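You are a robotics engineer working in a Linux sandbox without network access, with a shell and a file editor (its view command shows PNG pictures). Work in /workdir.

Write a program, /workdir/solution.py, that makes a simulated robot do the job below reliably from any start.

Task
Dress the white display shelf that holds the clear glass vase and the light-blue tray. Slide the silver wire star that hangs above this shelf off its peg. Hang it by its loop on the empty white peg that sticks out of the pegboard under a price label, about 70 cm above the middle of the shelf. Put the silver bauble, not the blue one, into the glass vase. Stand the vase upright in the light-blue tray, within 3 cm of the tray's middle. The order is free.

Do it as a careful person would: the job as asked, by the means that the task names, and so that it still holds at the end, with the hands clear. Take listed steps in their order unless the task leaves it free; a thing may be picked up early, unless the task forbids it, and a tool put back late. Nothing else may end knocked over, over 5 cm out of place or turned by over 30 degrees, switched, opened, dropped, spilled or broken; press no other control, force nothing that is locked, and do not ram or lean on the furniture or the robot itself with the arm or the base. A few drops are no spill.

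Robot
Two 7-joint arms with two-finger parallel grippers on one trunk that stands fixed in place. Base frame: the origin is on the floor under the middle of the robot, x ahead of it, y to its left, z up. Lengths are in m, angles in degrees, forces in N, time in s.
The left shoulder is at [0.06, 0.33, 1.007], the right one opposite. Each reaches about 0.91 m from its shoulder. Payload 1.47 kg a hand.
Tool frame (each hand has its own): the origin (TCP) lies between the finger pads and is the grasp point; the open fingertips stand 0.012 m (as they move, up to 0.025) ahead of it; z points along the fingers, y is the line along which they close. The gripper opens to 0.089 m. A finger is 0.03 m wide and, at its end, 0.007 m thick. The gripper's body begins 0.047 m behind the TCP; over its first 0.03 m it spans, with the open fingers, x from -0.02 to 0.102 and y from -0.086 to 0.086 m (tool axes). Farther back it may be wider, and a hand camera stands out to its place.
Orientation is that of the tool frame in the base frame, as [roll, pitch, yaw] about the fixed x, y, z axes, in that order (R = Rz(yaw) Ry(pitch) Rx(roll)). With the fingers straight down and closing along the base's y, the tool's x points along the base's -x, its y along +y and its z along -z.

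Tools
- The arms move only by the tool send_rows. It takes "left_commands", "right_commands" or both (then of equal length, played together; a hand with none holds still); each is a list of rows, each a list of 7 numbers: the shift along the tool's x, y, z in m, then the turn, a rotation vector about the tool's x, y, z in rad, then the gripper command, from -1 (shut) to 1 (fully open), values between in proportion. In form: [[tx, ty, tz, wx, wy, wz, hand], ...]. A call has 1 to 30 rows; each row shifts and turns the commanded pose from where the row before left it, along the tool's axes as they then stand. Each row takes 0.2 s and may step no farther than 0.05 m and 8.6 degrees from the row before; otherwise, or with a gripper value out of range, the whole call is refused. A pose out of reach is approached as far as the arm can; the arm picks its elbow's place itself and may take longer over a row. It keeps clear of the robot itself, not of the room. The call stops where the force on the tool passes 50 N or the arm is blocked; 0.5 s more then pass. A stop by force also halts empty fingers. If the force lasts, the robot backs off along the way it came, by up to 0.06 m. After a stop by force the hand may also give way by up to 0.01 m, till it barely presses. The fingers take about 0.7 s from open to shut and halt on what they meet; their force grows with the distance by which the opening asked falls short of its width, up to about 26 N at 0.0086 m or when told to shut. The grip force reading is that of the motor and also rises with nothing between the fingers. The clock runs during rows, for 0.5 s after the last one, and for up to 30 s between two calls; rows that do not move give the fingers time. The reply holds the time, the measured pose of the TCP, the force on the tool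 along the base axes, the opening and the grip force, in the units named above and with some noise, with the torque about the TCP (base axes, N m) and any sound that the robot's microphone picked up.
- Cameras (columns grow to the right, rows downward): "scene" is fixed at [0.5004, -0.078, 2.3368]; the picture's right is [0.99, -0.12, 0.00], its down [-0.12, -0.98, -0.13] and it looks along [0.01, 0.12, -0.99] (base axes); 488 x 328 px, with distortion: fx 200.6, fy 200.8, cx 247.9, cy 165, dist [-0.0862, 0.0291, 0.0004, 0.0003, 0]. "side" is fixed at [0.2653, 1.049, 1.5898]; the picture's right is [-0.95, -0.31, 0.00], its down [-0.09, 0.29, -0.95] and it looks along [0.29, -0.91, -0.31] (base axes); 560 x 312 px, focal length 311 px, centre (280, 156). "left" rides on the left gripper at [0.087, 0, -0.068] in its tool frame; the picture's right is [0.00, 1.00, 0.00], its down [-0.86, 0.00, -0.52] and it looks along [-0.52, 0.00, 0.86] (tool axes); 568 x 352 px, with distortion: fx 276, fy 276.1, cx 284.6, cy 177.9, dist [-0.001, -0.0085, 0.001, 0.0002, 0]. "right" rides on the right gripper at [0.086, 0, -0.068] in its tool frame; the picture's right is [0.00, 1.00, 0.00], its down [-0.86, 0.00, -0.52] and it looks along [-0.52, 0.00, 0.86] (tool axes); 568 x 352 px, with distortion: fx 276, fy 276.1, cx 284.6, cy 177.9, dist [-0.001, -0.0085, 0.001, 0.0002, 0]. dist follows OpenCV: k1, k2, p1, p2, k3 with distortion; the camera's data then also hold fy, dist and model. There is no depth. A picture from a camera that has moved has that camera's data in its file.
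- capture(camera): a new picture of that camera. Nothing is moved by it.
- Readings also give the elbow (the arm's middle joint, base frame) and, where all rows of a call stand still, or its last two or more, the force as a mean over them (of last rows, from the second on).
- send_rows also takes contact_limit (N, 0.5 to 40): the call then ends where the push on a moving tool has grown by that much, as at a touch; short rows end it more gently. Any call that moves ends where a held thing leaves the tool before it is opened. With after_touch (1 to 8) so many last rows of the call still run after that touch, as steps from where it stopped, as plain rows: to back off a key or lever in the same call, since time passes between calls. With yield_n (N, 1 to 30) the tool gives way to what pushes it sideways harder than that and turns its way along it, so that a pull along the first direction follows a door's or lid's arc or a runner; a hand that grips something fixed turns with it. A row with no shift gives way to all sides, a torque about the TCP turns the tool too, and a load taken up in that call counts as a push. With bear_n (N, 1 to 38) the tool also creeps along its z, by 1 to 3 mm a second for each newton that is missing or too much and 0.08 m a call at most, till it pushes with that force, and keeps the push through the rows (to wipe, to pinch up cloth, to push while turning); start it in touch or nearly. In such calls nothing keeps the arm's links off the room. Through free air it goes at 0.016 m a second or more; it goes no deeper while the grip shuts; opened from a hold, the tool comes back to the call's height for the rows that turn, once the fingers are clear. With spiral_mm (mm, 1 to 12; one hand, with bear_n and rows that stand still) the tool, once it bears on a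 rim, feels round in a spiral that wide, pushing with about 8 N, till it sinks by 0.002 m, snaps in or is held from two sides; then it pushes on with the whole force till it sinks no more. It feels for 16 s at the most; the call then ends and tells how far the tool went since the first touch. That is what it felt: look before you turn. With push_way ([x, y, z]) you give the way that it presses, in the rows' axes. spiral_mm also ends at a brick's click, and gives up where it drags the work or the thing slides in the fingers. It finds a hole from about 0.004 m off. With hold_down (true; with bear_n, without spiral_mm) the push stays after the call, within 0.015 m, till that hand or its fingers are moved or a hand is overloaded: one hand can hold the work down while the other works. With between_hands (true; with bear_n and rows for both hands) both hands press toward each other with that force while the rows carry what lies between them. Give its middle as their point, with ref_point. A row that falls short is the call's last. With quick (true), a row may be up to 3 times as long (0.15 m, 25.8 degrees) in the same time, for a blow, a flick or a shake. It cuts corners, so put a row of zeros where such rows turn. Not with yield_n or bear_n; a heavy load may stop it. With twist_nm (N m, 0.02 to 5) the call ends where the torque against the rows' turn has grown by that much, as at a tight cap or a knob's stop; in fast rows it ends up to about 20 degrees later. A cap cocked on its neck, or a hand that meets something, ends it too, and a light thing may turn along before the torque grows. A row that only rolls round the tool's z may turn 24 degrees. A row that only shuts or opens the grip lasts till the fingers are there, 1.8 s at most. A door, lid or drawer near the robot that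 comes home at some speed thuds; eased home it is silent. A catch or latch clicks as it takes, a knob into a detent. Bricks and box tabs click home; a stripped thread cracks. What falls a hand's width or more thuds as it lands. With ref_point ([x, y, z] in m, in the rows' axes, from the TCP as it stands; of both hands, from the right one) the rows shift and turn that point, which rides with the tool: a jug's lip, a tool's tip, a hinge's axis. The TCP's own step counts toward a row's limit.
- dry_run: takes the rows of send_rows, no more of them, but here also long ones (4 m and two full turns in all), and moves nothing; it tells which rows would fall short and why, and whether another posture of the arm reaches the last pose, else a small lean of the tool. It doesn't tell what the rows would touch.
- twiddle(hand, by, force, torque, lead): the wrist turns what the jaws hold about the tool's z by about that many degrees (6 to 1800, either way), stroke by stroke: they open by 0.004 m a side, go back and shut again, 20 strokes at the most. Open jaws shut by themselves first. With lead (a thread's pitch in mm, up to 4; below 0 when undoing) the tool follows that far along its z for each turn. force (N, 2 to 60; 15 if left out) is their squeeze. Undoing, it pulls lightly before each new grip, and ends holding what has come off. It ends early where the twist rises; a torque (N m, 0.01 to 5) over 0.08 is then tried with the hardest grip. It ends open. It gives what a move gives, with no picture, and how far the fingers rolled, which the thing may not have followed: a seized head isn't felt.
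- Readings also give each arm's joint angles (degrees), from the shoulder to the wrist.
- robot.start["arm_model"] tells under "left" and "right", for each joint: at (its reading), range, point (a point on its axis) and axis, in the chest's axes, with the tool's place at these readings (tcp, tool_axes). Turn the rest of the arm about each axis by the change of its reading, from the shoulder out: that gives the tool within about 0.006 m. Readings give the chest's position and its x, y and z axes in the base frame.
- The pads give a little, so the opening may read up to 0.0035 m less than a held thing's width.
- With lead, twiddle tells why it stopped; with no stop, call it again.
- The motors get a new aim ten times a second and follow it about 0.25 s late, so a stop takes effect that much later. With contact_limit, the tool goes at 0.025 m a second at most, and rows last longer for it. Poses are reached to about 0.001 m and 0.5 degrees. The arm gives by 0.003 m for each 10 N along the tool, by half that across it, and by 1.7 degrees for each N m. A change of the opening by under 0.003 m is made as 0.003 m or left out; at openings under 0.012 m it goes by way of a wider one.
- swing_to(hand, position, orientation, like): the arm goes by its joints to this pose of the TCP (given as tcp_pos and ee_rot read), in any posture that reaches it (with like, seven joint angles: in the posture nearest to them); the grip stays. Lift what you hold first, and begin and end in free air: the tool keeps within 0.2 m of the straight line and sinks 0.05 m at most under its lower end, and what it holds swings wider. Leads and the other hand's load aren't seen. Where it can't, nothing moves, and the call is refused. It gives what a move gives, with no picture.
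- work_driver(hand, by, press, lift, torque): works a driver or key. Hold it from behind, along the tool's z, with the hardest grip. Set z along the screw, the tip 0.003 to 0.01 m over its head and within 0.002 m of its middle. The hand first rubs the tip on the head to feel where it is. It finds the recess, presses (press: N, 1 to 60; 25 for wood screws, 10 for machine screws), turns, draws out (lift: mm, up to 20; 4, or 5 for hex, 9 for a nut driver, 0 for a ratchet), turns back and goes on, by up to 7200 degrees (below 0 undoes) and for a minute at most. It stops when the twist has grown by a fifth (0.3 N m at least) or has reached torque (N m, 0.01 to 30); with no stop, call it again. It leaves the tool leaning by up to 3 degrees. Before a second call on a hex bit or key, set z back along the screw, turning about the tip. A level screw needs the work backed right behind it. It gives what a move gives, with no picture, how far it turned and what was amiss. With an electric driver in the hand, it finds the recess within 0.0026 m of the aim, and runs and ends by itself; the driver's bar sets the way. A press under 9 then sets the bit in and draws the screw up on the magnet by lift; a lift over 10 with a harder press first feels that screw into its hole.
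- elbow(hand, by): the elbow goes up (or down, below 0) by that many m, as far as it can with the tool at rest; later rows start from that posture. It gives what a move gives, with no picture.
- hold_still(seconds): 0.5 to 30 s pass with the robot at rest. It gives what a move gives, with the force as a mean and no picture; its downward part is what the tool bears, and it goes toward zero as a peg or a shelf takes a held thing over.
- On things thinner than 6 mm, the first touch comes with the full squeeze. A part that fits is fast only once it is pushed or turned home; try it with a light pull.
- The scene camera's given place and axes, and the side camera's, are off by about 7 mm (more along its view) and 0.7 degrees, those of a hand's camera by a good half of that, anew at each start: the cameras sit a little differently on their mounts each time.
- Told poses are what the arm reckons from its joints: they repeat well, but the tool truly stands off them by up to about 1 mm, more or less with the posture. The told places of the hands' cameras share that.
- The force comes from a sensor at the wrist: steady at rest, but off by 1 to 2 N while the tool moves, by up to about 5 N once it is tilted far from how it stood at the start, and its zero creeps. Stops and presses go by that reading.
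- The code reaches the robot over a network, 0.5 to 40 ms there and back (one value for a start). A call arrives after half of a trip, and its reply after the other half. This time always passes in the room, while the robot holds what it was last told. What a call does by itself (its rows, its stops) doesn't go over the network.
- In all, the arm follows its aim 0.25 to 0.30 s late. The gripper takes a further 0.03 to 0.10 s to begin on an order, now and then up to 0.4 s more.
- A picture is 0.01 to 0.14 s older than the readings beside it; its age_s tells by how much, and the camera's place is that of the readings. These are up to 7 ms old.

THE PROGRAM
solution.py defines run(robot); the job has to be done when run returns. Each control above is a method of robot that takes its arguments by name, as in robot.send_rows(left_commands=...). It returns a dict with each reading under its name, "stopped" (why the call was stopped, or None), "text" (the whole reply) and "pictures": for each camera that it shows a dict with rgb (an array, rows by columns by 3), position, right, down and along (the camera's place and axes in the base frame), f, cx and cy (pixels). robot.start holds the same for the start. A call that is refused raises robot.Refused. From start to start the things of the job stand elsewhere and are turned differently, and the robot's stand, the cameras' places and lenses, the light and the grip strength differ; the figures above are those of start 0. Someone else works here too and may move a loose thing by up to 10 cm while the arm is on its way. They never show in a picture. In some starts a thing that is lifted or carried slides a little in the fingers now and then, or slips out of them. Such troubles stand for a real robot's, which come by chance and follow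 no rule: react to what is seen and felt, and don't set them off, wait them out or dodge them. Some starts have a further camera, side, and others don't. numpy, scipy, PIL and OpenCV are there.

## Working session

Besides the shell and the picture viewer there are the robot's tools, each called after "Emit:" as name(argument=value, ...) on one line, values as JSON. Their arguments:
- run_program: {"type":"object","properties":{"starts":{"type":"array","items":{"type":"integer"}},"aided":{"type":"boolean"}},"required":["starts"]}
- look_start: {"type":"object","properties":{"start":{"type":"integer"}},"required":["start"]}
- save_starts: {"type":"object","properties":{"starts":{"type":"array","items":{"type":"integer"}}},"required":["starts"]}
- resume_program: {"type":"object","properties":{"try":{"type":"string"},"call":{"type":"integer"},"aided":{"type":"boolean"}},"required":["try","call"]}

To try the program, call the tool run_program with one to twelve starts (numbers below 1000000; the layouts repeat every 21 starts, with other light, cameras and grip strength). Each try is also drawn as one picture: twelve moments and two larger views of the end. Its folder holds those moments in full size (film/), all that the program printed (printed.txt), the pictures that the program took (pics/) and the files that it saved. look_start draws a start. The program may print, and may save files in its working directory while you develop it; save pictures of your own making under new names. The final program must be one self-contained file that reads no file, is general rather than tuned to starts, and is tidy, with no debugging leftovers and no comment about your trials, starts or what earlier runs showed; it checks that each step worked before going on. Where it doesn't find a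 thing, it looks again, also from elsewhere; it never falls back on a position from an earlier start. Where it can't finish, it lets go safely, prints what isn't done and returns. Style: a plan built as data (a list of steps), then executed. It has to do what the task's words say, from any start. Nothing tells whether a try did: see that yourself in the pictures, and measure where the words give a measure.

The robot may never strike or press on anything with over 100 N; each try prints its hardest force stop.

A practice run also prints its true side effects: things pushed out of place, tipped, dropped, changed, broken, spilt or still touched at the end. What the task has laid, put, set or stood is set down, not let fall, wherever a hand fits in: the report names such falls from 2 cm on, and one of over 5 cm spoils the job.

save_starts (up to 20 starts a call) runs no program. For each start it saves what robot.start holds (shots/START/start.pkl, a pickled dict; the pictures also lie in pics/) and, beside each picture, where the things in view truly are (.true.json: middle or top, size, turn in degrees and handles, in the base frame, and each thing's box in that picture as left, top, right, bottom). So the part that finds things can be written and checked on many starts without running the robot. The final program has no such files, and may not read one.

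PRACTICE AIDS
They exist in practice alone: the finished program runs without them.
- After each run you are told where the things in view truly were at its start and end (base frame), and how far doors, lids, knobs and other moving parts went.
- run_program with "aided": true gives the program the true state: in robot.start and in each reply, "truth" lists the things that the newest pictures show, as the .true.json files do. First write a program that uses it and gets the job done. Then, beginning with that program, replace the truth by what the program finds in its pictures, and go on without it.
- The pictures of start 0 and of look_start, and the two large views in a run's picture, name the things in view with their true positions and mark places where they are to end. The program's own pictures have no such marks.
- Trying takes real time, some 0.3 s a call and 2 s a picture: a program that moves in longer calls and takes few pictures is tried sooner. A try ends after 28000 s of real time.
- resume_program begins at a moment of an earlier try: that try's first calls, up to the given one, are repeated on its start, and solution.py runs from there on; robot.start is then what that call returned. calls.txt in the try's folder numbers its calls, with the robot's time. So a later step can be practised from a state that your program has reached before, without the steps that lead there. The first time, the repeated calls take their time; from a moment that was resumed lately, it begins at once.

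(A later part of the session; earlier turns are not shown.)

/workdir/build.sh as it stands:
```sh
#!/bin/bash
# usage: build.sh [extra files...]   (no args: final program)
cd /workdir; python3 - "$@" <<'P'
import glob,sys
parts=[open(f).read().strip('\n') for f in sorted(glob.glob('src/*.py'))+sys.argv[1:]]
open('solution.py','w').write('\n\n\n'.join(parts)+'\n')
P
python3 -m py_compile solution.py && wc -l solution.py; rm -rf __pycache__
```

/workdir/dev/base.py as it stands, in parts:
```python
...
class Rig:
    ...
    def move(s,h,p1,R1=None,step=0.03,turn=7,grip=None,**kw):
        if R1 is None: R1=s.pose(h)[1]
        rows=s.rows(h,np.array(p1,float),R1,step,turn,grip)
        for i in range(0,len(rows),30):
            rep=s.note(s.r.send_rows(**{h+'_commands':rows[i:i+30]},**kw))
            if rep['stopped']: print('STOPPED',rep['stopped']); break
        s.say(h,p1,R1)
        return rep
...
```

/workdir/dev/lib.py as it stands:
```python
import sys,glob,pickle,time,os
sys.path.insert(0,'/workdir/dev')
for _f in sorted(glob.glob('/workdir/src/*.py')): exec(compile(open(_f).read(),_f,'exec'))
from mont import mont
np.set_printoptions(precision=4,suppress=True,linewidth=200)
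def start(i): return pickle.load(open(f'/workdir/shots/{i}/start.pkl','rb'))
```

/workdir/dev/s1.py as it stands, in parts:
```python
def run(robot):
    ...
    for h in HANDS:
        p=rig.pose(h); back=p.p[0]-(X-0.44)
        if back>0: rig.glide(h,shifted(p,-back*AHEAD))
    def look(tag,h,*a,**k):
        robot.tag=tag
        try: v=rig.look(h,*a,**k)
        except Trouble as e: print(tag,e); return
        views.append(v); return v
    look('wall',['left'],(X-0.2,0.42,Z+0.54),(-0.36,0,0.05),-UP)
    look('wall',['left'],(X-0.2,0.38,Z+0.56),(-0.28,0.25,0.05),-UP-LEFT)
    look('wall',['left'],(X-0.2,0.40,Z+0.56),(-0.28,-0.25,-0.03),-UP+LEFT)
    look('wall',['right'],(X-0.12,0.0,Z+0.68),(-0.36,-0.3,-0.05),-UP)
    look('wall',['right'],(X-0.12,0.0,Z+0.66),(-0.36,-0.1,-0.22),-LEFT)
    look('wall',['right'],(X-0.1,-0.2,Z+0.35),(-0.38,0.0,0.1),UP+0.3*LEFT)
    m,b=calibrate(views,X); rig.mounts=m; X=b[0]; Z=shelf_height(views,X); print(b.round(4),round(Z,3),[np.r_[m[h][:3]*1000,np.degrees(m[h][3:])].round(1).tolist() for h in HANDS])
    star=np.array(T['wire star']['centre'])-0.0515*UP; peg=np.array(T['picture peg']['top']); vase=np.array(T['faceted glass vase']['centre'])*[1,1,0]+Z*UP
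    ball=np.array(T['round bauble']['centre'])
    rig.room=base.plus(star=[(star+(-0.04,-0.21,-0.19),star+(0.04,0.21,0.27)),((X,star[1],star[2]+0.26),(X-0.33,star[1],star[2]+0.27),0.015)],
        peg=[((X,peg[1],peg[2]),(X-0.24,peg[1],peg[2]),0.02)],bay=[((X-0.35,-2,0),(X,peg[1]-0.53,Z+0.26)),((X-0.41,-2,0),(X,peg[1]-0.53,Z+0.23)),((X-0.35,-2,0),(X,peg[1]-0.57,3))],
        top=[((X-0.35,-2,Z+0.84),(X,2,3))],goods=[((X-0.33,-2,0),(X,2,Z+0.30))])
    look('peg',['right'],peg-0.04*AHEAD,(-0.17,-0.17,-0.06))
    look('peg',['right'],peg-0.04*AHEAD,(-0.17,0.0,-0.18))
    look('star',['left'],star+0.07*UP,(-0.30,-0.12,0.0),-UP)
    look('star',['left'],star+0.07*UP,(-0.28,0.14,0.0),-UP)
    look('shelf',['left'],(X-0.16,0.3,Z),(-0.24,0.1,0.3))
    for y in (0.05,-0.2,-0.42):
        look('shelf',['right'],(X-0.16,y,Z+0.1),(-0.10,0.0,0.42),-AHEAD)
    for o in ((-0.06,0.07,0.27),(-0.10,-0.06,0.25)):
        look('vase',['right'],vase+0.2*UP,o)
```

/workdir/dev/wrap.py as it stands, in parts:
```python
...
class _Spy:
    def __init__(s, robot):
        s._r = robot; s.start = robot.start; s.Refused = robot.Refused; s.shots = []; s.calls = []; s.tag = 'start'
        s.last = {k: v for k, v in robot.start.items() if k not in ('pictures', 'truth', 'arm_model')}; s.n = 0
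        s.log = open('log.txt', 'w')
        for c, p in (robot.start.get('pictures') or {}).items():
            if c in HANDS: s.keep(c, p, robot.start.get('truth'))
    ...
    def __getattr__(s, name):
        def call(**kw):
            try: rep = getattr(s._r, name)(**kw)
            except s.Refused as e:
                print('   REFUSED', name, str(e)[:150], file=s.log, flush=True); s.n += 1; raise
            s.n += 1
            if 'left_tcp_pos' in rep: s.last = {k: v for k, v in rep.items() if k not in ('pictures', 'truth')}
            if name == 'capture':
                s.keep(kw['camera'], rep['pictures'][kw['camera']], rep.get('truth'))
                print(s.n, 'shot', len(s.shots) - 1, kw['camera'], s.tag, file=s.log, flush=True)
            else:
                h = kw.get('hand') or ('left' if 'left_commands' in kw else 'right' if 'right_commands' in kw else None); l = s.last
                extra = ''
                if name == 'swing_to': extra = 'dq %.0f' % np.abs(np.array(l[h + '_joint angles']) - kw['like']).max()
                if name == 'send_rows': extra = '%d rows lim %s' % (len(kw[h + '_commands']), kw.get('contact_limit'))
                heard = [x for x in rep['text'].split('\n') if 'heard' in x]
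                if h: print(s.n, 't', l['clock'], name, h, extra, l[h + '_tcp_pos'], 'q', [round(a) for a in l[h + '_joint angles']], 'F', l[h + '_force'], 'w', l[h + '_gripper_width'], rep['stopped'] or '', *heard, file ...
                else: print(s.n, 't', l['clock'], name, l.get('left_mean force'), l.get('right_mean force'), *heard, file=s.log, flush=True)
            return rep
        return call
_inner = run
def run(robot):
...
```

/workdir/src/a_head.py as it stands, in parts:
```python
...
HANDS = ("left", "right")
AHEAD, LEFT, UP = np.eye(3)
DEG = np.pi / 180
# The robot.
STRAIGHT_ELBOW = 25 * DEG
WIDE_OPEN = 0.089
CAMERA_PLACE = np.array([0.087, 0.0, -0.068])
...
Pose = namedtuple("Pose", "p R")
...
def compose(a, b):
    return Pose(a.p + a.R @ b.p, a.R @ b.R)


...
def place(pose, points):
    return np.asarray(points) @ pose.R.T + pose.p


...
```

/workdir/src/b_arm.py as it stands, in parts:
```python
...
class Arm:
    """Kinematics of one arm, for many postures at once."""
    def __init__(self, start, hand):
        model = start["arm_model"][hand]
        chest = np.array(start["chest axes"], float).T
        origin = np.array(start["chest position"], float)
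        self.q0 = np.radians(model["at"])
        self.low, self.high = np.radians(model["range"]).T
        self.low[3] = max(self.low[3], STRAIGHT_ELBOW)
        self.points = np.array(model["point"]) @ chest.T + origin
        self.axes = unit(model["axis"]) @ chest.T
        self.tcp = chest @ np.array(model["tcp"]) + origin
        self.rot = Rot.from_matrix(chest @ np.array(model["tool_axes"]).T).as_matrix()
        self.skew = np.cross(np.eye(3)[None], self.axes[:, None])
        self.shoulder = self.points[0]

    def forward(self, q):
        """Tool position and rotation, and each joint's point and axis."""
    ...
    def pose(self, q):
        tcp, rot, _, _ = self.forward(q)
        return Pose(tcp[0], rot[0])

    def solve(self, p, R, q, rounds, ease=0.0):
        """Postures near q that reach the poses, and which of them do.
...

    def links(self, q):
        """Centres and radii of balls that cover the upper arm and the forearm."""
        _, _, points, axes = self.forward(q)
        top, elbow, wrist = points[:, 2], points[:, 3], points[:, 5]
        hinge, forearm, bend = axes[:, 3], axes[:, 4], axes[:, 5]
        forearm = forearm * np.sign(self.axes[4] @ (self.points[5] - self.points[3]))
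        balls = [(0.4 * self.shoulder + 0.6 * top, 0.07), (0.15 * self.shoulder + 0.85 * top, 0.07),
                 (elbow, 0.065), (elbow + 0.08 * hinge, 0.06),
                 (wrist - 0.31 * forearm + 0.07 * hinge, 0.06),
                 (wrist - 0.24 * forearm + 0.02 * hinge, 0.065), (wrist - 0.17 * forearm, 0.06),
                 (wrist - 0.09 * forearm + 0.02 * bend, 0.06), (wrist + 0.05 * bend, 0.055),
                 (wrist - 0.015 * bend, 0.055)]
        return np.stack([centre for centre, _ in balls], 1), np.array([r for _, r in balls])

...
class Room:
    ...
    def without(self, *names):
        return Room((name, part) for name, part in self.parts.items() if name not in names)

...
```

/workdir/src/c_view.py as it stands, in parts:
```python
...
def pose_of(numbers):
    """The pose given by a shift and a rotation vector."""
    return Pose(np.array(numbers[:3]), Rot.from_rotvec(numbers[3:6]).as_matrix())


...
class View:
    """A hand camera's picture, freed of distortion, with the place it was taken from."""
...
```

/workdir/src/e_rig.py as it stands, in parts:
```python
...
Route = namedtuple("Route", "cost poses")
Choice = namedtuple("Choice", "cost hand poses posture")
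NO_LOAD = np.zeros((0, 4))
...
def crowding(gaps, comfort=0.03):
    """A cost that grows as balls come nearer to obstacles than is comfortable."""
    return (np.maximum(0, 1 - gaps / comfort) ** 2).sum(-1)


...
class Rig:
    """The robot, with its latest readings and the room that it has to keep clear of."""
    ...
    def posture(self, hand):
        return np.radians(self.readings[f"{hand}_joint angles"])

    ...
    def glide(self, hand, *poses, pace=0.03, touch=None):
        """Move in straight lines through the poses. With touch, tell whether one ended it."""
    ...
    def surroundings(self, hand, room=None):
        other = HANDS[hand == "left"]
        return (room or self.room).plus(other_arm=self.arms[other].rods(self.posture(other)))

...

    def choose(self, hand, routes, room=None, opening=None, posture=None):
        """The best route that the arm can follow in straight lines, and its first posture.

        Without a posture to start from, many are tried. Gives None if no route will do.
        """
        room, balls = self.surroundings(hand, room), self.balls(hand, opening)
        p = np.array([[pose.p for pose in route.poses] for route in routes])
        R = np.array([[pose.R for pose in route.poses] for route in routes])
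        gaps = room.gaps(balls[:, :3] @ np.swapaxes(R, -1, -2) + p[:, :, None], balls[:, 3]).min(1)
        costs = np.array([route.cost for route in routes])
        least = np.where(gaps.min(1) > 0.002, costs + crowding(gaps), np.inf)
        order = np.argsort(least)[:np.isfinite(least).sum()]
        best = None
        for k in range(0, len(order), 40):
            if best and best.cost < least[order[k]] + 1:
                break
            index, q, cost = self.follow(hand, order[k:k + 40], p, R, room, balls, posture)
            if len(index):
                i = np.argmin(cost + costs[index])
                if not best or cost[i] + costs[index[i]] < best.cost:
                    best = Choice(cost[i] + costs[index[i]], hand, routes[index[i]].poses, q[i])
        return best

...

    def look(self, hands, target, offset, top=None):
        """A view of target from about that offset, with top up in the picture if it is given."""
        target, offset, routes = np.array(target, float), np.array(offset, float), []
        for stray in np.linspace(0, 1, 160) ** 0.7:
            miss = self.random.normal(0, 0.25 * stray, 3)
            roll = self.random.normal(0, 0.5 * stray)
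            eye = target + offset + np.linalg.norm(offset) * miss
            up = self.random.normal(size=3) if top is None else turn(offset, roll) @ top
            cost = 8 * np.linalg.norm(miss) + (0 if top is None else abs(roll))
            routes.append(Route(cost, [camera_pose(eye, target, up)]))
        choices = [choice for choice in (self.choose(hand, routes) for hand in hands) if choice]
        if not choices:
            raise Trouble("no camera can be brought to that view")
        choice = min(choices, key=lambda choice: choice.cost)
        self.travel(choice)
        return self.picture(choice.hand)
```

```bash
cd /workdir; cat runs/008_start4/log.txt
```

```text
1 t 1.1 send_rows left 2 rows lim None [0.2619, 0.6551, 1.2289] q [-56, -10, -2, 84, 0, 106, 122] F [0.2, 0.3, -0.5] w 0.0888 
2 t 2.3 send_rows right 3 rows lim None [0.2623, -0.3298, 1.2292] q [57, -49, -20, 105, -18, 120, -146] F [0.0, -0.4, 0.0] w 0.0888 
3 t 7.6 swing_to left dq 177 [0.2454, 0.4196, 1.3871] q [31, -42, -12, 77, 156, -85, 7] F [0.4, -1.2, -1.4] w 0.0888 
4 t 9.6 swing_to left dq 4 [0.2573, 0.6136, 1.5738] q [9, -36, -20, 70, 140, -42, 23] F [0.9, -1.4, -1.6] w 0.0888 
5 t 11.2 swing_to left dq 1 [0.0843, 0.6551, 1.7652] q [-20, -28, -28, 63, 133, 5, 36] F [2.2, -1.0, -2.3] w 0.0888 
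6 t 12.6 swing_to left dq 0 [-0.0997, 0.4704, 1.8549] q [-30, -31, -38, 50, 116, 37, 65] F [2.6, -0.5, -1.6] w 0.0888 
7 t 14.0 swing_to left dq 4 [-0.0982, 0.2815, 1.822] q [-40, -34, -46, 37, 96, 67, 95] F [1.5, -1.3, -1.7] w 0.0888 
8 t 15.6 swing_to left dq 4 [0.2116, 0.5063, 1.6513] q [-38, -12, -54, 48, 92, 108, 118] F [0.6, -1.4, -1.2] w 0.0888 
9 t 17.2 swing_to left dq 1 [0.2783, 0.5787, 1.3979] q [-42, 14, -62, 59, 96, 152, 142] F [0.9, 0.1, -0.5] w 0.0888 
10 shot 2 left wall
11 t 19.4 swing_to left dq 3 [0.0082, 0.5484, 1.4117] q [-85, -6, -58, 80, 84, 153, 117] F [0.6, -0.6, -1.0] w 0.0888 
12 t 21.0 swing_to left dq 4 [-0.0454, 0.3795, 1.3837] q [-130, -28, -49, 102, 72, 152, 94] F [0.3, -1.5, -1.3] w 0.0888 
13 t 22.8 swing_to left dq 3 [0.2813, 0.4292, 1.369] q [-141, -57, 3, 112, 88, 145, 135] F [0.1, -0.9, -1.5] w 0.0888 
14 t 28.3 swing_to left dq 243 [0.2822, 0.1754, 1.3372] q [84, -18, 2, 102, -73, 137, -107] F [0.1, -1.0, -1.7] w 0.0888 
15 t 30.4 swing_to right dq 2 [0.1772, -0.2622, 1.3749] q [109, -64, 4, 96, -37, 117, -134] F [0.1, 0.2, 0.0] w 0.0888 
16 t 31.7 swing_to right dq 4 [0.1706, -0.2244, 1.3587] q [136, -62, 9, 105, -55, 127, -144] F [0.1, 0.4, 0.1] w 0.0888 
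17 t 33.1 swing_to right dq 4 [0.2883, -0.246, 1.4521] q [112, -73, -2, 109, -66, 92, -147] F [0.5, 0.4, 0.2] w 0.0888 
18 shot 3 right wall
19 t 38.5 swing_to right dq 194 [0.1452, -0.3783, 1.2911] q [-46, -112, -7, 148, -164, -35, -50] F [0.8, 0.3, 0.3] w 0.0888 
20 t 40.2 swing_to right dq 1 [0.1673, -0.3454, 1.4517] q [-13, -101, 0, 149, -146, 14, -80] F [0.9, 0.4, 0.2] w 0.0888 
21 t 42.0 swing_to right dq 5 [0.1539, -0.3781, 1.4973] q [25, -89, 8, 152, -130, 67, -110] F [1.0, 0.0, 0.1] w 0.0888 
22 t 43.7 swing_to right dq 1 [0.1655, -0.4142, 1.4185] q [56, -78, 15, 154, -113, 114, -136] F [0.8, 0.2, 0.1] w 0.0888 
23 t 45.3 swing_to right dq 3 [0.1184, -0.4384, 1.3056] q [84, -69, 24, 155, -94, 158, -163] F [0.7, 0.1, -0.1] w 0.0888 
24 t 47.1 swing_to right dq 5 [0.2923, -0.0255, 1.2404] q [92, -15, -1, 144, -108, 119, -143] F [0.9, 0.3, 0.0] w 0.0888 
25 shot 4 right wall
   REFUSED swing_to it found no way there; nothing moved
27 t 54.8 swing_to right dq 195 [0.2701, -0.1459, 1.2653] q [25, -38, 53, 137, 107, -72, 61] F [0.5, 0.2, 0.1] w 0.0888 
   REFUSED swing_to it found no way there; nothing moved
29 t 56.0 swing_to right dq 0 [0.2406, -0.0494, 1.3378] q [31, -45, 49, 140, 86, -52, 38] F [0.4, 0.2, -0.1] w 0.0888 
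   REFUSED swing_to it found no way there; nothing moved
   REFUSED swing_to it found no way there; nothing moved
```

```bash
cd /workdir; python3 - <<'E'
s=open('dev/wrap.py').read()
s=s.replace("""extra = 'dq %.0f' % np.abs(np.array(l[h + '_joint angles']) - kw['like']).max()""","""
                    dq = np.abs(np.array(l[h + '_joint angles']) - kw['like']).max(); extra = 'dq %.0f' % dq
                    if dq > 8: extra += ' LIKE %s TEXT %r' % (np.round(kw['like']).tolist(), rep['text'][:200])""".rstrip()).replace("if name == 'swing_to': \n","if name == 'swing_to':\n")
s=s.replace("str(e)[:150], file","str(e)[:150], np.round(kw.get('like', 0)).tolist(), file")
open('dev/wrap.py','w').write(s)
E
./build.sh dev/s1.py dev/wrap.py
```

```text
739 solution.py
```

Emit:
run_program(starts=[4,0,12], aided=true)

```text
start 4: the program ran to its end; ended at 48 s after 34 calls; force stops 0; side effects: none; picture: runs/009_start4/film.png
truly, at the start (base frame, m): wire star middle [0.496, 0.534, 1.275], turned -90.0 degrees; picture peg top [0.59, 0.139, 1.458], turned -90.0 degrees; round bauble middle [0.622, 0.054, 0.797], turned 144.0 degrees; vase top [0.558, -0.318, 0.772], turned 177.0 degrees; faceted glass vase middle [0.558, -0.318, 0.904], turned 177.0 degrees; weighing tray floor top [0.486, 0.087, 0.762], turned 91.0 degrees; small glitter penguin middle [0.524, -0.513, 1.138], turned -60.0 degrees; small glitter penguin middle [0.591, -0.664, 1.138], turned -80.0 degrees
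truly, at the end (base frame, m): wire star middle [0.502, 0.534, 1.275], turned -90.0 degrees; picture peg top [0.59, 0.139, 1.458], turned -90.0 degrees; round bauble middle [0.622, 0.054, 0.797], turned 144.0 degrees; vase top [0.558, -0.318, 0.772], turned 177.0 degrees; faceted glass vase middle [0.558, -0.318, 0.904], turned 177.0 degrees; weighing tray floor top [0.486, 0.087, 0.762], turned 91.0 degrees; small glitter penguin middle [0.524, -0.513, 1.138], turned -60.0 degrees
wall the left arm came to another posture than planned
wall the left arm came to another posture than planned
wall the right arm cannot swing that way
Traceback (most recent call last):
  File "solution.py", line 735, in run
    try: _inner(SPY)
         ~~~~~~^^^^^
  File "solution.py", line 681, in run
    m,b=calibrate(views,X); rig.mounts=m; X=b[0]; Z=shelf_height(views,X); print(b.round(4),round(Z,3),[np.r_[m[h][:3]*1000,np.degrees(m[h][3:])].round(1).tolist() for h in HANDS])
        ~~~~~~~~~^^^^^^^^^
  File "solution.py", line 394, in calibrate
    raise Trouble(f"the {hand} camera has seen too little of the pegboard")
<run_path>.Trouble: the left camera has seen too little of the pegboard
calls 34 shots 5 clock 48.4 real 66 cpu 2

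start 0: the program ran to its end; ended at 95 s after 64 calls; force stops 0; side effects: none; picture: runs/009_start0/film.png
truly, at the start (base frame, m): wire star middle [0.596, 0.384, 1.275], turned -90.0 degrees; picture peg top [0.69, -0.011, 1.458], turned -90.0 degrees; round bauble middle [0.59, 0.142, 0.797], turned 109.0 degrees; vase top [0.557, -0.455, 0.772], turned 169.0 degrees; faceted glass vase middle [0.557, -0.455, 0.904], turned 169.0 degrees; weighing tray floor top [0.599, -0.022, 0.762], turned 7.0 degrees
truly, at the end (base frame, m): wire star middle [0.596, 0.384, 1.275], turned -90.0 degrees; picture peg top [0.69, -0.011, 1.458], turned -90.0 degrees; round bauble middle [0.59, 0.142, 0.797], turned 109.0 degrees; vase top [0.557, -0.455, 0.772], turned 169.0 degrees; faceted glass vase middle [0.557, -0.455, 0.904], turned 169.0 degrees; weighing tray floor top [0.599, -0.022, 0.762], turned 7.0 degrees; small glitter penguin middle [0.624, -0.663, 1.138], turned -60.0 degrees; round bauble middle [0.579, 0.23, 0.797], turned -90.0 degrees; small glitter penguin middle [0.691, -0.814, 1.138], turned -80.0 degrees
wall the left arm came to another posture than planned
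wall the right arm came to another posture than planned
[ 0.7999 -0.005  -0.0044] 0.76 [[-2.0, -4.2, -2.8, 0.0, 0.0, -0.2], [-2.6, 0.9, -4.3, 0.2, 0.2, 0.1]]
star the left arm came to another posture than planned
calls 64 shots 15 clock 95.0 real 108 cpu 5

start 12: the program ran to its end; ended at 21 s after 12 calls; force stops 0; side effects: none; picture: runs/009_start12/film.png
truly, at the start (base frame, m): wire star middle [0.696, 0.434, 1.275], turned -90.0 degrees; picture peg top [0.79, 0.039, 1.458], turned -90.0 degrees; round bauble middle [0.752, 0.138, 0.797], turned -128.0 degrees; vase top [0.766, -0.384, 0.772], turned -26.0 degrees; faceted glass vase middle [0.766, -0.384, 0.904], turned -26.0 degrees; weighing tray floor top [0.735, -0.178, 0.762], turned -156.0 degrees
truly, at the end (base frame, m): wire star middle [0.696, 0.434, 1.275], turned -90.0 degrees; picture peg top [0.79, 0.039, 1.458], turned -90.0 degrees; round bauble middle [0.752, 0.138, 0.797], turned -128.0 degrees; vase top [0.766, -0.384, 0.772], turned -26.0 degrees; faceted glass vase middle [0.766, -0.384, 0.904], turned -26.0 degrees; weighing tray floor top [0.735, -0.178, 0.762], turned -156.0 degrees; weighing tray middle [0.735, -0.178, 0.766], turned -156.0 degrees
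wall the left arm came to another posture than planned
wall the right arm came to another posture than planned
wall the right arm finds no free way
Traceback (most recent call last):
  File "solution.py", line 735, in run
    try: _inner(SPY)
         ~~~~~~^^^^^
  File "solution.py", line 681, in run
    m,b=calibrate(views,X); rig.mounts=m; X=b[0]; Z=shelf_height(views,X); print(b.round(4),round(Z,3),[np.r_[m[h][:3]*1000,np.degrees(m[h][3:])].round(1).tolist() for h in HANDS])
        ~~~~~~~~~^^^^^^^^^
  File "solution.py", line 394, in calibrate
    raise Trouble(f"the {hand} camera has seen too little of the pegboard")
<run_path>.Trouble: the right camera has seen too little of the pegboard
calls 12 shots 5 clock 21.1 real 24 cpu 3
```

```bash
cd /workdir; for s in 4 0 12; do echo == $s; grep -B1 -E "LIKE|REFUSED" runs/009_start$s/log.txt | sed 's/TEXT.*clock[^\[]*//' | cut -c1-330; done; grep -m1 LIKE runs/009_start4/log.txt
```

```text
== 4
2 t 2.3 send_rows right 3 rows lim None [0.2614, -0.3298, 1.2291] q [57, -49, -20, 105, -18, 120, -146] F [-0.4, -0.2, -0.3] w 0.0888 
3 t 7.6 swing_to left dq 177 LIKE [-55.0, -59.0, -9.0, 111.0, 42.0, 92.0, 133.0] \nleft_tcp_pos: [0.2453, 0.4197, 1.3872]\nleft_ee_rot: [-179.8, 58.9, -179.7]\nleft_force: [0.3, -1.4, -1.4]\nleft_ft_torque: [0.13, -0.15, 0.18]\nleft_gripper_width: 0.0888\nleft_grasp_force: 0.0' [0.2453, 0.4197, 1.3872] q [32, -42, -12, 77, 156, 
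--
13 t 24.1 swing_to left dq 3 [0.2791, 0.4304, 1.371] q [-141, -56, 2, 111, 88, 145, 135] F [0.3, -0.8, -1.0] w 0.0888 
14 t 29.6 swing_to left dq 243 LIKE [-140.0, -91.0, -35.0, 102.0, 74.0, 139.0, 135.0] \nleft_tcp_pos: [0.2816, 0.1755, 1.3374]\nleft_ee_rot: [122.5, 59.8, 170.2]\nleft_force: [0.3, -1.1, -1.0]\nleft_ft_torque: [0.16, -0.08, 0.14]\nleft_gripper_width: 0.0888\nleft_grasp_force: 0.1\n' [0.2816, 0.1755, 1.3374] q [84, -18, 2, 102, -
--
18 shot 3 right wall
   REFUSED swing_to it found no way there; nothing moved [113.0, -73.0, 19.0, 153.0, -78.0, 168.0, -164.0]
20 t 36.5 swing_to right dq 4 [0.2543, -0.306, 1.3035] q [108, -74, 8, 132, -71, 126, -157] F [0.2, 0.2, 0.2] w 0.0888 
   REFUSED swing_to it found no way there; nothing moved [113.0, -73.0, 19.0, 153.0, -78.0, 168.0, -164.0]
22 t 37.7 swing_to right dq 1 [0.2286, -0.371, 1.2649] q [112, -73, 13, 142, -74, 149, -160] F [0.5, 0.0, 0.2] w 0.0888 
   REFUSED swing_to it found no way there; nothing moved [113.0, -73.0, 19.0, 153.0, -78.0, 168.0, -164.0]
24 t 38.6 swing_to right dq 3 [0.2077, -0.4057, 1.2534] q [110, -74, 17, 148, -76, 156, -163] F [1.0, -0.1, 0.0] w 0.0888 
   REFUSED swing_to it found no way there; nothing moved [113.0, -73.0, 19.0, 153.0, -78.0, 168.0, -164.0]
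   REFUSED swing_to it found no way there; nothing moved [112.0, -73.0, 18.0, 150.0, -77.0, 162.0, -163.0]
27 t 39.5 swing_to right dq 3 [0.2019, -0.4144, 1.2511] q [108, -74, 18, 149, -76, 156, -164] F [0.6, -0.2, 0.3] w 0.0888 
   REFUSED swing_to it found no way there; nothing moved [112.0, -73.0, 18.0, 150.0, -77.0, 162.0, -163.0]
--
32 t 46.4 swing_to right dq 3 [0.1809, -0.1758, 1.4047] q [56, -92, 4, 156, 62, 7, -156] F [0.9, 0.4, 0.2] w 0.0888 
33 t 48.4 swing_to right dq 15 LIKE [26.0, -71.0, 36.0, 153.0, 135.0, -36.0, -125.0] \nleft_tcp_pos: [0.2818, 0.1758, 1.3375]\nleft_ee_rot: [122.7, 59.8, 170.5]\nleft_force: [0.3, -1.4, -1.4]\nleft_ft_torque: [0.22, -0.12, 0.16]\nleft_gripper_width: 0.0888\nleft_grasp_force: 0.1\n' [0.2857, -0.2054, 1.1983] q [37, -64, 36, 156, 
== 0
1 t 2.2 swing_to left dq 54 LIKE [84.0, -73.0, -8.0, 109.0, -70.0, 104.0, -144.0] \nleft_tcp_pos: [0.3448, 0.4206, 1.3868]\nleft_ee_rot: [179.9, 59.0, 179.8]\nleft_force: [1.0, -0.1, 0.0]\nleft_ft_torque: [0.01, 0.08, 0.03]\nleft_gripper_width: 0.0887\nleft_grasp_force: 0.1\nlef' [0.3448, 0.4206, 1.3868] q [30, -62, -16, 114, -2
--
6 shot 3 left wall
7 t 12.1 swing_to right dq 171 LIKE [127.0, -77.0, -9.0, 105.0, -82.0, 95.0, -152.0] \nleft_tcp_pos: [0.391, 0.1839, 1.3357]\nleft_ee_rot: [110.6, 48.3, 159.7]\nleft_force: [0.3, -1.4, -0.5]\nleft_ft_torque: [0.11, -0.04, 0.16]\nleft_gripper_width: 0.0887\nleft_grasp_force: 0.1\nl' [0.3919, -0.2419, 1.4501] q [11, -13, -23, 63, 
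   REFUSED swing_to it found no way there; nothing moved [1.0, -59.0, -36.0, 105.0, -140.0, -50.0, -59.0]
9 t 13.8 swing_to right dq 0 [0.3163, -0.3706, 1.4711] q [6, -36, -30, 84, -136, -63, -51] F [-0.1, 0.0, 0.3] w 0.0887 
   REFUSED swing_to it found no way there; nothing moved [1.0, -59.0, -36.0, 105.0, -140.0, -50.0, -59.0]
--
12 t 15.9 swing_to right dq 2 [0.2286, -0.4675, 1.4379] q [0, -59, -36, 105, -138, -51, -61] F [0.5, -0.3, 0.6] w 0.0887 
   REFUSED swing_to it found no way there; nothing moved [-8.0, -106.0, -49.0, 147.0, -148.0, -25.0, -77.0]
   REFUSED swing_to it found no way there; nothing moved [-4.0, -82.0, -43.0, 126.0, -143.0, -38.0, -69.0]
15 t 16.9 swing_to right dq 1 [0.1919, -0.4978, 1.4063] q [-3, -70, -40, 116, -139, -45, -66] F [0.5, -0.6, 0.4] w 0.0887 
16 t 18.2 swing_to right dq 29 LIKE [-4.0, -82.0, -43.0, 126.0, -143.0, -38.0, -69.0] \nleft_tcp_pos: [0.3907, 0.1838, 1.3358]\nleft_ee_rot: [110.6, 48.3, 159.6]\nleft_force: [0.4, -1.1, -0.3]\nleft_ft_torque: [0.08, -0.02, 0.15]\nleft_gripper_width: 0.0887\nleft_grasp_force: 0.1\n' [0.1662, -0.5127, 1.3714] q [-22, -66, -50, 13
17 t 23.3 swing_to right dq 250 LIKE [-8.0, -106.0, -49.0, 147.0, -148.0, -25.0, -77.0] \nleft_tcp_pos: [0.3907, 0.1839, 1.3358]\nleft_ee_rot: [110.6, 48.3, 159.7]\nleft_force: [0.3, -1.1, -0.4]\nleft_ft_torque: [0.07, -0.02, 0.13]\nleft_gripper_width: 0.0887\nleft_grasp_force: 0.0\n' [0.1491, -0.5016, 1.3076] q [-112, -66, -20,
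--
37 t 56.9 swing_to right dq 6 [0.6817, -0.0552, 1.266] q [16, 13, 5, 110, -11, -41, 110] F [-0.1, 0.2, 0.0] w 0.0887 
38 t 58.7 swing_to right dq 8 LIKE [47.0, 5.0, 7.0, 112.0, 43.0, -71.0, 150.0] \nleft_tcp_pos: [0.3906, 0.1839, 1.3358]\nleft_ee_rot: [110.6, 48.3, 159.7]\nleft_force: [0.5, -1.1, -0.2]\nleft_ft_torque: [0.07, 0.0, 0.16]\nleft_gripper_width: 0.0887\nleft_grasp_force: 0.1\nle' [0.5083, -0.0252, 1.3701] q [39, 5, 15, 112, 43, -71,
39 shot 7 right peg
40 t 63.4 swing_to left dq 168 LIKE [87.0, -57.0, -11.0, 122.0, -82.0, 106.0, -110.0] \nleft_tcp_pos: [0.3858, 0.2999, 1.3464]\nleft_ee_rot: [-179.8, 66.8, -158.1]\nleft_force: [1.1, -0.8, -0.1]\nleft_ft_torque: [0.05, 0.06, 0.16]\nleft_gripper_width: 0.0887\nleft_grasp_force: 0.1' [0.3858, 0.2999, 1.3464] q [-58, -46, 26, 92, -
== 12
1 t 2.2 swing_to left dq 38 LIKE [86.0, -69.0, -20.0, 106.0, -75.0, 94.0, -147.0] \nleft_tcp_pos: [0.4357, 0.4199, 1.385]\nleft_ee_rot: [-179.8, 58.7, -179.8]\nleft_force: [-1.4, -0.4, -0.6]\nleft_ft_torque: [0.06, -0.22, 0.03]\nleft_gripper_width: 0.0888\nleft_grasp_force: 0.1' [0.4357, 0.4199, 1.385] q [48, -55, -25, 109, -43,
--
6 shot 3 left wall
7 t 12.4 swing_to right dq 153 LIKE [123.0, -78.0, -21.0, 100.0, -79.0, 80.0, -148.0] \nleft_tcp_pos: [0.4796, 0.1839, 1.3352]\nleft_ee_rot: [110.6, 48.0, 159.8]\nleft_force: [-2.8, -2.2, 0.7]\nleft_ft_torque: [0.07, -0.05, -0.18]\nleft_gripper_width: 0.0888\nleft_grasp_force: 0.1' [0.4767, -0.2449, 1.4422] q [111, -13, -107, 45
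3 t 7.6 swing_to left dq 177 LIKE [-55.0, -59.0, -9.0, 111.0, 42.0, 92.0, 133.0] TEXT 'clock: 7.6\nleft_tcp_pos: [0.2453, 0.4197, 1.3872]\nleft_ee_rot: [-179.8, 58.9, -179.7]\nleft_force: [0.3, -1.4, -1.4]\nleft_ft_torque: [0.13, -0.15, 0.18]\nleft_gripper_width: 0.0888\nleft_grasp_force: 0.0' [0.2453, 0.4197, 1.3872] q [32, -42, -12, 77, 156, -86, 7] F [0.3, -1.4, -1.4] w 0.0888 
```

```bash
cd /workdir; python3 - <<'E'
s=open('src/e_rig.py').read()
a=s.index('    def choose(self'); b=s.index('    def look(self')
s=s[:a]+'''    def rehearse(self, hand, q, p, R, room, balls, margin):
        """Follow straight lines through poses (p, R) from postures q, many at once.

        Gives the indices of those that get through, their last postures and their costs.
        """
        arm, alive = self.arms[hand], np.arange(len(q))
        gaps, slack = self.gaps(hand, q, room, balls), arm.slack(q)
        margin = np.minimum(margin, gaps.min(1) - 0.002)
        least_slack = np.minimum(9 * DEG, slack - DEG)
        gaps, slack = np.ones_like(gaps), np.ones_like(slack)
        for leg in range(p.shape[1] - 1):
            shift = p[:, leg + 1] - p[:, leg]
            twist = Rot.from_matrix(np.swapaxes(R[:, leg], 1, 2) @ R[:, leg + 1]).as_rotvec()
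            steps = np.ceil(np.maximum(np.linalg.norm(shift, axis=1) / 0.03,
                                       np.linalg.norm(twist, axis=1) / (8 * DEG)))
            for k in itertools.count(1):
                i = alive[steps[alive] >= k]
                if not len(i):
                    break
                share = (k / steps[i])[:, None]
                aim = R[i, leg] @ Rot.from_rotvec(twist[i] * share).as_matrix()
                after, ok = arm.solve(p[i, leg] + shift[i] * share, aim, q[i], 3)
                ok &= np.abs(after - q[i]).max(1) < 22 * DEG
                q[i], slack[i] = after, np.minimum(slack[i], arm.slack(after))
                gaps[i] = np.minimum(gaps[i], self.gaps(hand, after, room, balls))
                ok &= (slack[i] > least_slack[i]) & (gaps[i].min(1) > margin[i])
                alive = np.setdiff1d(alive, i[~ok])
        cost = crowding(gaps) + np.maximum(0, 2.5 - slack / (10 * DEG)) + arm.awkwardness(q)
        return alive, q[alive], cost[alive]

    def ways(self, hand, p, R, spread):
        """Ways to poses (p, R) through two poses between, bent at random by about spread."""
        arm, now, n = self.arms[hand], self.posture(hand), len(p)
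        seeds = np.where(self.random.random((n, 1)) < 0.4, now, (arm.low + arm.high) / 2)
        seeds += self.random.normal(0, 1, (n, 7)) * [0.5, 0.4, 0.5, 0.3, 0.5, 0.6, 1.0]
        goal, ok = arm.solve(p, R, seeds, 20, ease=0.1)
        knots = np.linspace(np.tile(now, (n, 1)), goal, 4, axis=1)
        bend = self.random.normal(0, 1, (n, 1, 7)) + self.random.normal(0, 0.6, (n, 2, 7))
        knots[:, 1:3] += bend * spread * self.random.random((n, 1, 1))
        tcp, rot, _, _ = arm.forward(knots.reshape(-1, 7))
        tcp, rot = tcp.reshape(n, 4, 3), rot.reshape(n, 4, 3, 3)
        tcp[:, 3], rot[:, 3] = p, R
        length = np.linalg.norm(np.diff(knots, axis=1), axis=2).sum(1)
        return np.flatnonzero(ok), tcp, rot, length

    def choose(self, hand, routes, touching=(), opening=None, room=None):
        """The best of the routes for this arm, with a free way to its first pose, or None.

        Along the route itself, the things named in touching don't count as obstacles.
        """
        room, balls = self.surroundings(hand, room), self.balls(hand, opening)
        at_work, now = room.without(*touching), self.posture(hand)
        p = np.array([[pose.p for pose in route.poses] for route in routes])
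        R = np.array([[pose.R for pose in route.poses] for route in routes])
        centres = balls[:, :3] @ np.swapaxes(R, -1, -2) + p[:, :, None]
        gaps = at_work.gaps(centres, balls[:, 3]).min(1)
        margins = np.minimum(0.015, room.gaps(centres[:, 0], balls[:, 3]).min(1) - 0.002)
        costs = np.array([route.cost for route in routes])
        least = np.where((gaps.min(1) > 0.002) & (margins > 0), costs + crowding(gaps), np.inf)
        order = np.argsort(least)[:np.isfinite(least).sum()]
        best = None
        for spread, k in itertools.product((0.4, 0.8), range(0, len(order), 40)):
            if best and best.cost < least[order[k]] + 2.5:
                continue
            index = np.resize(order[k:k + 40], 400)
            i, way_p, way_R, length = self.ways(hand, p[index, 0], R[index, 0], spread)
            j, q, cost = self.rehearse(hand, np.tile(now, (len(i), 1)), way_p[i], way_R[i],
                                       room, balls, margins[index[i]])
            i = i[j]
            j, _, more = self.rehearse(hand, q, p[index[i]], R[index[i]], at_work, balls, 0.002)
            i = i[j]
            total = costs[index[i]] + 0.2 * length[i] + 0.5 * cost[j] + more
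            if len(i) and (not best or total.min() < best.cost):
                i = i[np.argmin(total)]
                way = [Pose(*pose) for pose in zip(way_p[i, 1:], way_R[i, 1:])]
                best = Choice(total.min(), hand, way, routes[index[i]].poses)
        return best

    def travel(self, choice):
        """Bring the arm to the first pose of the chosen route."""
        self.glide(choice.hand, *choice.way, pace=0.045)

'''+s[b:]
s=s.replace('Choice = namedtuple("Choice", "cost hand poses posture")','Choice = namedtuple("Choice", "cost hand way poses")')
open('src/e_rig.py','w').write(s)
s=open('src/b_arm.py').read()
s=s.replace('''        self.low[3] = max(self.low[3], STRAIGHT_ELBOW)
''','''        self.low[3], self.high[3], self.high[5] = STRAIGHT_ELBOW, FOLDED_ELBOW, FOLDED_WRIST
''').replace('''    def links(self, q):''','''    def awkwardness(self, q):
        """A cost for postures that leave little freedom for the next move."""
        return 0.6 * (((2 * q - self.low - self.high) / (self.high - self.low)) ** 2).sum(-1)

    def links(self, q):''')
open('src/b_arm.py','w').write(s)
s=open('src/a_head.py').read()
s=s.replace('''STRAIGHT_ELBOW = 25 * DEG
''','''STRAIGHT_ELBOW, FOLDED_ELBOW, FOLDED_WRIST = 25 * DEG, 170 * DEG, 158 * DEG
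''')
open('src/a_head.py','w').write(s)

s=open('dev/s1.py').read()
a=s.index("    look('wall',['left'],(X-0.2,0.42"); b=s.index("    m,b=calibrate")
s=s[:a]+'''    look('wall',['left'],(X-0.2,0.40,Z+0.54),(-0.30,-0.22,0.08),UP-2*LEFT)
    look('wall',['left'],(X-0.2,0.42,Z+0.52),(-0.34,0,0.15),UP)
    look('wall',['left'],(X-0.2,0.38,Z+0.56),(-0.28,0.25,0.05),UP)
    look('wall',['right'],(X-0.1,-0.2,Z+0.35),(-0.38,0.0,0.2),UP+2*LEFT)
    look('wall',['right'],(X-0.12,0.0,Z+0.66),(-0.36,-0.05,-0.22),UP)
    look('wall',['right'],(X-0.12,0.0,Z+0.68),(-0.34,-0.3,0.0),UP)
'''+s[b:]
s=s.replace("(-0.30,-0.12,0.0),-UP)","(-0.30,-0.12,0.05),UP)").replace("(-0.28,0.14,0.0),-UP)","(-0.28,0.14,0.05),UP)").replace("(-0.10,0.0,0.42),-AHEAD)","(-0.10,0.0,0.42),AHEAD)")
open('dev/s1.py','w').write(s)

s=open('dev/wrap.py').read()
s=s.replace("""                heard = [""","""                if name == 'send_rows':
                    arm = s.arms[h]; q = np.radians(before[h + '_joint angles'])[None]; at = arm.pose(q)
                    for r in kw[h + '_commands']:
                        at = compose(at, pose_of(r)); q, _ = arm.solve(at.p, at.R, q, 3)
                    extra += ' dq %.0f' % np.abs(np.degrees(q[0]) - l[h + '_joint angles']).max()
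                heard = [""").replace("            try: rep = getattr","            before = s.last\n            try: rep = getattr").replace("        s.log = open(","        s.arms = {h: Arm(robot.start, h) for h in HANDS} if 'arm_model' in robot.start else None\n        s.log = open(")
open('dev/wrap.py','w').write(s)
E
cat > dev/fake.py <<'E'
exec(open('/workdir/dev/lib.py').read())
import json
def truth(i):
    T={}
    for f in glob.glob(f'/workdir/shots/{i}/pics/*.true.json'):
        for t in json.load(open(f))['things']: T.setdefault(t['name'],t)
    return T
class Fake:
    class Refused(Exception): pass
    def __init__(s,i):
        s.start=start(i); s.start['truth']=list(truth(i).values()); s.state={k:v for k,v in s.start.items() if k not in('pictures','truth')}
        s.arms={h:Arm(s.start,h) for h in HANDS}; s.q={h:np.radians(s.start[h+'_joint angles']) for h in HANDS}; s.t=0; s.tag=''; s.verbose=False
    def send_rows(s,**kw):
        h='left' if 'left_commands' in kw else 'right'; arm=s.arms[h]; q=s.q[h][None]; at=arm.pose(q)
        for r in kw[h+'_commands']:
            at=compose(at,pose_of(r)); q,ok=arm.solve(at.p,at.R,q,4); s.t+=0.2
        s.t+=0.5; s.q[h]=q[0]; at=arm.pose(q); st=dict(s.state)
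        st[h+'_tcp_pos']=at.p; st[h+'_ee_rot']=Rot.from_matrix(at.R).as_euler('xyz',degrees=True); st[h+'_joint angles']=np.degrees(q[0]); st[h+'_gripper_width']=(r[6]+1)/2*WIDE_OPEN; st['stopped']=None; st['clock']=s.t
        s.state=st; return st
E
cat > dev/f1.py <<'E'
exec(open('/workdir/dev/fake.py').read())
exec(open('/workdir/dev/s1.py').read())
for i in map(int,sys.argv[1:]):
    rb=Fake(i); t0=time.time(); last=[0,t0]
    def picture(self,hand):
        p=self.pose(hand); print('  ',rb.tag,hand,place(p,CAMERA_PLACE).round(2),np.degrees(self.posture(hand)).round().astype(int),'t %.1f cpu %.1f'%(rb.t-last[0],time.time()-last[1])); last[:]=rb.t,time.time()
        return View(rb.start['pictures'][hand],hand,np.zeros(6))
    Rig.picture=picture
    calibrate=lambda views,X:({h:np.zeros(6) for h in HANDS},np.array([X,0,0]))
    run(rb); print(i,'clock',rb.t,'cpu',time.time()-t0)
E
python3 dev/f1.py 4 12
```

```text
   wall left [0.2  0.18 1.38] [ 24 -88  17 147 -46  56 -11] t 9.4 cpu 0.7
   wall left [0.17 0.42 1.43] [  24 -104  -13  148  -37   49   13] t 2.3 cpu 0.5
   wall left [0.21 0.65 1.36] [  28 -103  -54  132   11   53  -43] t 7.6 cpu 1.0
   wall right [ 0.22 -0.2   1.32] [ 15 -90  -1 156  10  44 -75] t 3.5 cpu 1.1
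   wall right [ 0.21 -0.04  1.47] [ -9 -74  39 139  38   3 -23] t 2.1 cpu 0.9
   wall right [ 0.19 -0.31  1.5 ] [ 26 -84  -2 146  41  16 -35] t 2.3 cpu 0.5
[0.702 0.    0.   ] 0.758 [[0.0, 0.0, 0.0, 0.0, 0.0, 0.0], [0.0, 0.0, 0.0, 0.0, 0.0, 0.0]]
   peg right [ 0.38 -0.03  1.4 ] [ 54   0  19 104  58 -61  20] t 4.5 cpu 1.0
   peg right [0.39 0.13 1.28] [  93    5  -20   97 -116   81  -80] t 8.6 cpu 0.4
   star left [0.23 0.45 1.35] [  9 -96 -39 157 -21  19 -69] t 2.9 cpu 1.8
   star left [0.22 0.67 1.34] [  29 -101  -57  130    2   47  -58] t 2.3 cpu 0.7
   shelf left [0.31 0.45 1.11] [-33 -54  15 149  23  64  90] t 4.9 cpu 0.9
   shelf right [0.44 0.05 1.27] [ 79  -8 -17 104 -37  69  71] t 5.5 cpu 0.6
   shelf right [ 0.44 -0.2   1.28] [ 69 -49 -22 131 -46  74  55] t 2.1 cpu 0.8
   shelf right [ 0.37 -0.34  1.34] [ 55 -58 -10 130 -51  91  65] t 1.7 cpu 0.5
   vase right [ 0.5  -0.25  1.23] [ 62 -37 -26 132 -55  73  63] t 1.9 cpu 0.6
   vase right [ 0.46 -0.38  1.21] [ 52 -43 -29 133 -46  66 106] t 2.7 cpu 0.5
4 clock 64.30000000000032 cpu 12.382861375808716
   wall left [0.39 0.18 1.38] [ 30 -54  -3 139 -84  44  17] t 5.5 cpu 0.9
   wall left [0.35 0.42 1.43] [ 36 -74 -34 142 -78  22  42] t 2.5 cpu 0.6
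   wall left [0.41 0.63 1.37] [ 63 -92 -59 117   2  38 -63] t 8.4 cpu 0.5
   wall right [ 0.41 -0.2   1.31] [ 33 -49 -21 149 -11   5 -63] t 4.1 cpu 0.6
   wall right [ 0.35 -0.07  1.16] [-26  49  75 145 158 132 133] t 10.2 cpu 1.0
   wall right [ 0.4  -0.3   1.45] [  12  -43   -8  132  121   39 -119] t 10.4 cpu 1.1
[0.892 0.    0.   ] 0.756 [[0.0, 0.0, 0.0, 0.0, 0.0, 0.0], [0.0, 0.0, 0.0, 0.0, 0.0, 0.0]]
   peg right [ 0.59 -0.14  1.39] [ 22  -3   5  86  41  15 112] t 4.9 cpu 1.0
   peg right [0.58 0.04 1.29] [  48    6   -3   90 -124   52  -63] t 9.8 cpu 0.6
   star left [0.4  0.31 1.34] [ 14 -24  11 150  51 -64 -37] t 3.5 cpu 1.0
   star left [0.42 0.58 1.34] [ 57 -88 -61 134  -2  12 -62] t 3.5 cpu 0.8
   shelf left [0.48 0.42 1.08] [ 51 -59 -80 157 -11   4 -66] t 3.3 cpu 1.4
   shelf right [0.63 0.05 1.28] [ 32  17  13  75 -32  64  52] t 5.5 cpu 0.8
   shelf right [ 0.63 -0.2   1.28] [ 14 -10   2 109 -13  46  23] t 2.1 cpu 0.8
   shelf right [ 0.63 -0.42  1.28] [  8 -12 -18 111   3  44 -12] t 1.7 cpu 0.7
   vase right [ 0.71 -0.31  1.22] [ 11   2 -10 104 -15  39  -4] t 1.1 cpu 0.4
   vase right [ 0.67 -0.44  1.22] [  7  -4 -15 115  11  29  14] t 2.1 cpu 0.4
12 clock 78.60000000000049 cpu 12.752217054367065
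```

```bash
cd /workdir; ./build.sh dev/s1.py dev/wrap.py
```

```text
727 solution.py
```

Emit:
run_program(starts=[4,12,10], aided=true)

```text
start 4: the program ran to its end; ended at 78 s after 37 calls; force stops 0; side effects: none; picture: runs/010_start4/film.png
truly, at the start (base frame, m): wire star middle [0.496, 0.534, 1.275], turned -90.0 degrees; picture peg top [0.59, 0.139, 1.458], turned -90.0 degrees; round bauble middle [0.622, 0.054, 0.797], turned 144.0 degrees; vase top [0.558, -0.318, 0.772], turned 177.0 degrees; faceted glass vase middle [0.558, -0.318, 0.904], turned 177.0 degrees; weighing tray floor top [0.486, 0.087, 0.762], turned 91.0 degrees; small glitter penguin middle [0.524, -0.513, 1.138], turned -60.0 degrees; small glitter penguin middle [0.591, -0.664, 1.138], turned -80.0 degrees
truly, at the end (base frame, m): wire star middle [0.496, 0.534, 1.275], turned -90.0 degrees; picture peg top [0.59, 0.139, 1.458], turned -90.0 degrees; round bauble middle [0.622, 0.054, 0.797], turned 144.0 degrees; vase top [0.558, -0.318, 0.772], turned 177.0 degrees; faceted glass vase middle [0.558, -0.318, 0.904], turned 177.0 degrees; weighing tray floor top [0.486, 0.087, 0.762], turned 91.0 degrees; small glitter penguin middle [0.524, -0.513, 1.138], turned -60.0 degrees; round bauble middle [0.479, 0.287, 0.797], turned -90.0 degrees; small glitter penguin middle [0.591, -0.664, 1.138], turned -80.0 degrees; weighing tray middle [0.486, 0.087, 0.766], turned 91.0 degrees
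[ 0.7    -0.0067 -0.0037] 0.761 [[3.3, -3.2, -9.9, -0.2, 0.3, -0.3], [3.7, 1.6, -0.3, 0.3, -0.3, -0.1]]
calls 37 shots 18 clock 77.8 real 95 cpu 12

start 12: the program ran to its end; ended at 95 s after 36 calls; force stops 0; side effects: none; picture: runs/010_start12/film.png
truly, at the start (base frame, m): wire star middle [0.696, 0.434, 1.275], turned -90.0 degrees; picture peg top [0.79, 0.039, 1.458], turned -90.0 degrees; round bauble middle [0.752, 0.138, 0.797], turned -128.0 degrees; vase top [0.766, -0.384, 0.772], turned -26.0 degrees; faceted glass vase middle [0.766, -0.384, 0.904], turned -26.0 degrees; weighing tray floor top [0.735, -0.178, 0.762], turned -156.0 degrees
truly, at the end (base frame, m): wire star middle [0.696, 0.434, 1.275], turned -90.0 degrees; picture peg top [0.79, 0.039, 1.458], turned -90.0 degrees; round bauble middle [0.752, 0.138, 0.797], turned -128.0 degrees; vase top [0.766, -0.384, 0.772], turned -26.0 degrees; faceted glass vase middle [0.766, -0.384, 0.904], turned -26.0 degrees; weighing tray floor top [0.735, -0.178, 0.762], turned -156.0 degrees; small glitter penguin middle [0.724, -0.613, 1.138], turned -60.0 degrees; round bauble middle [0.679, 0.282, 0.797], turned -90.0 degrees; small glitter penguin middle [0.791, -0.764, 1.138], turned -80.0 degrees; weighing tray middle [0.735, -0.178, 0.766], turned -156.0 degrees
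[ 0.8996 -0.0047 -0.0034] 0.761 [[-2.7, -5.5, -11.9, 0.0, 0.4, -0.8], [2.0, 2.3, -0.1, 0.2, 0.3, -0.5]]
calls 36 shots 18 clock 95.0 real 113 cpu 13

start 10: the program ran to its end; ended at 74 s after 35 calls; force stops 0; side effects: none; picture: runs/010_start10/film.png
truly, at the start (base frame, m): wire star middle [0.496, 0.334, 1.275], turned -90.0 degrees; picture peg top [0.59, -0.061, 1.458], turned -90.0 degrees; round bauble middle [0.56, -0.113, 0.797], turned 85.0 degrees; vase top [0.462, -0.501, 0.772], turned -68.0 degrees; faceted glass vase middle [0.462, -0.501, 0.904], turned -68.0 degrees; weighing tray floor top [0.605, -0.295, 0.762], turned 2.0 degrees; small glitter penguin middle [0.524, -0.713, 1.138], turned -60.0 degrees
truly, at the end (base frame, m): wire star middle [0.496, 0.334, 1.275], turned -90.0 degrees; picture peg top [0.59, -0.061, 1.458], turned -90.0 degrees; round bauble middle [0.56, -0.113, 0.797], turned 85.0 degrees; vase top [0.462, -0.501, 0.772], turned -68.0 degrees; faceted glass vase middle [0.462, -0.501, 0.904], turned -68.0 degrees; weighing tray floor top [0.605, -0.295, 0.762], turned 2.0 degrees; small glitter penguin middle [0.524, -0.713, 1.138], turned -60.0 degrees; round bauble middle [0.479, 0.099, 0.797], turned -90.0 degrees; small glitter penguin middle [0.591, -0.864, 1.138], turned -80.0 degrees
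[ 0.6996 -0.0022 -0.0039] 0.76 [[2.4, 1.8, 3.7, 0.2, 0.2, -0.3], [-0.9, -1.8, -5.4, -0.0, -0.3, -0.3]]
calls 35 shots 18 clock 74.1 real 91 cpu 12
```

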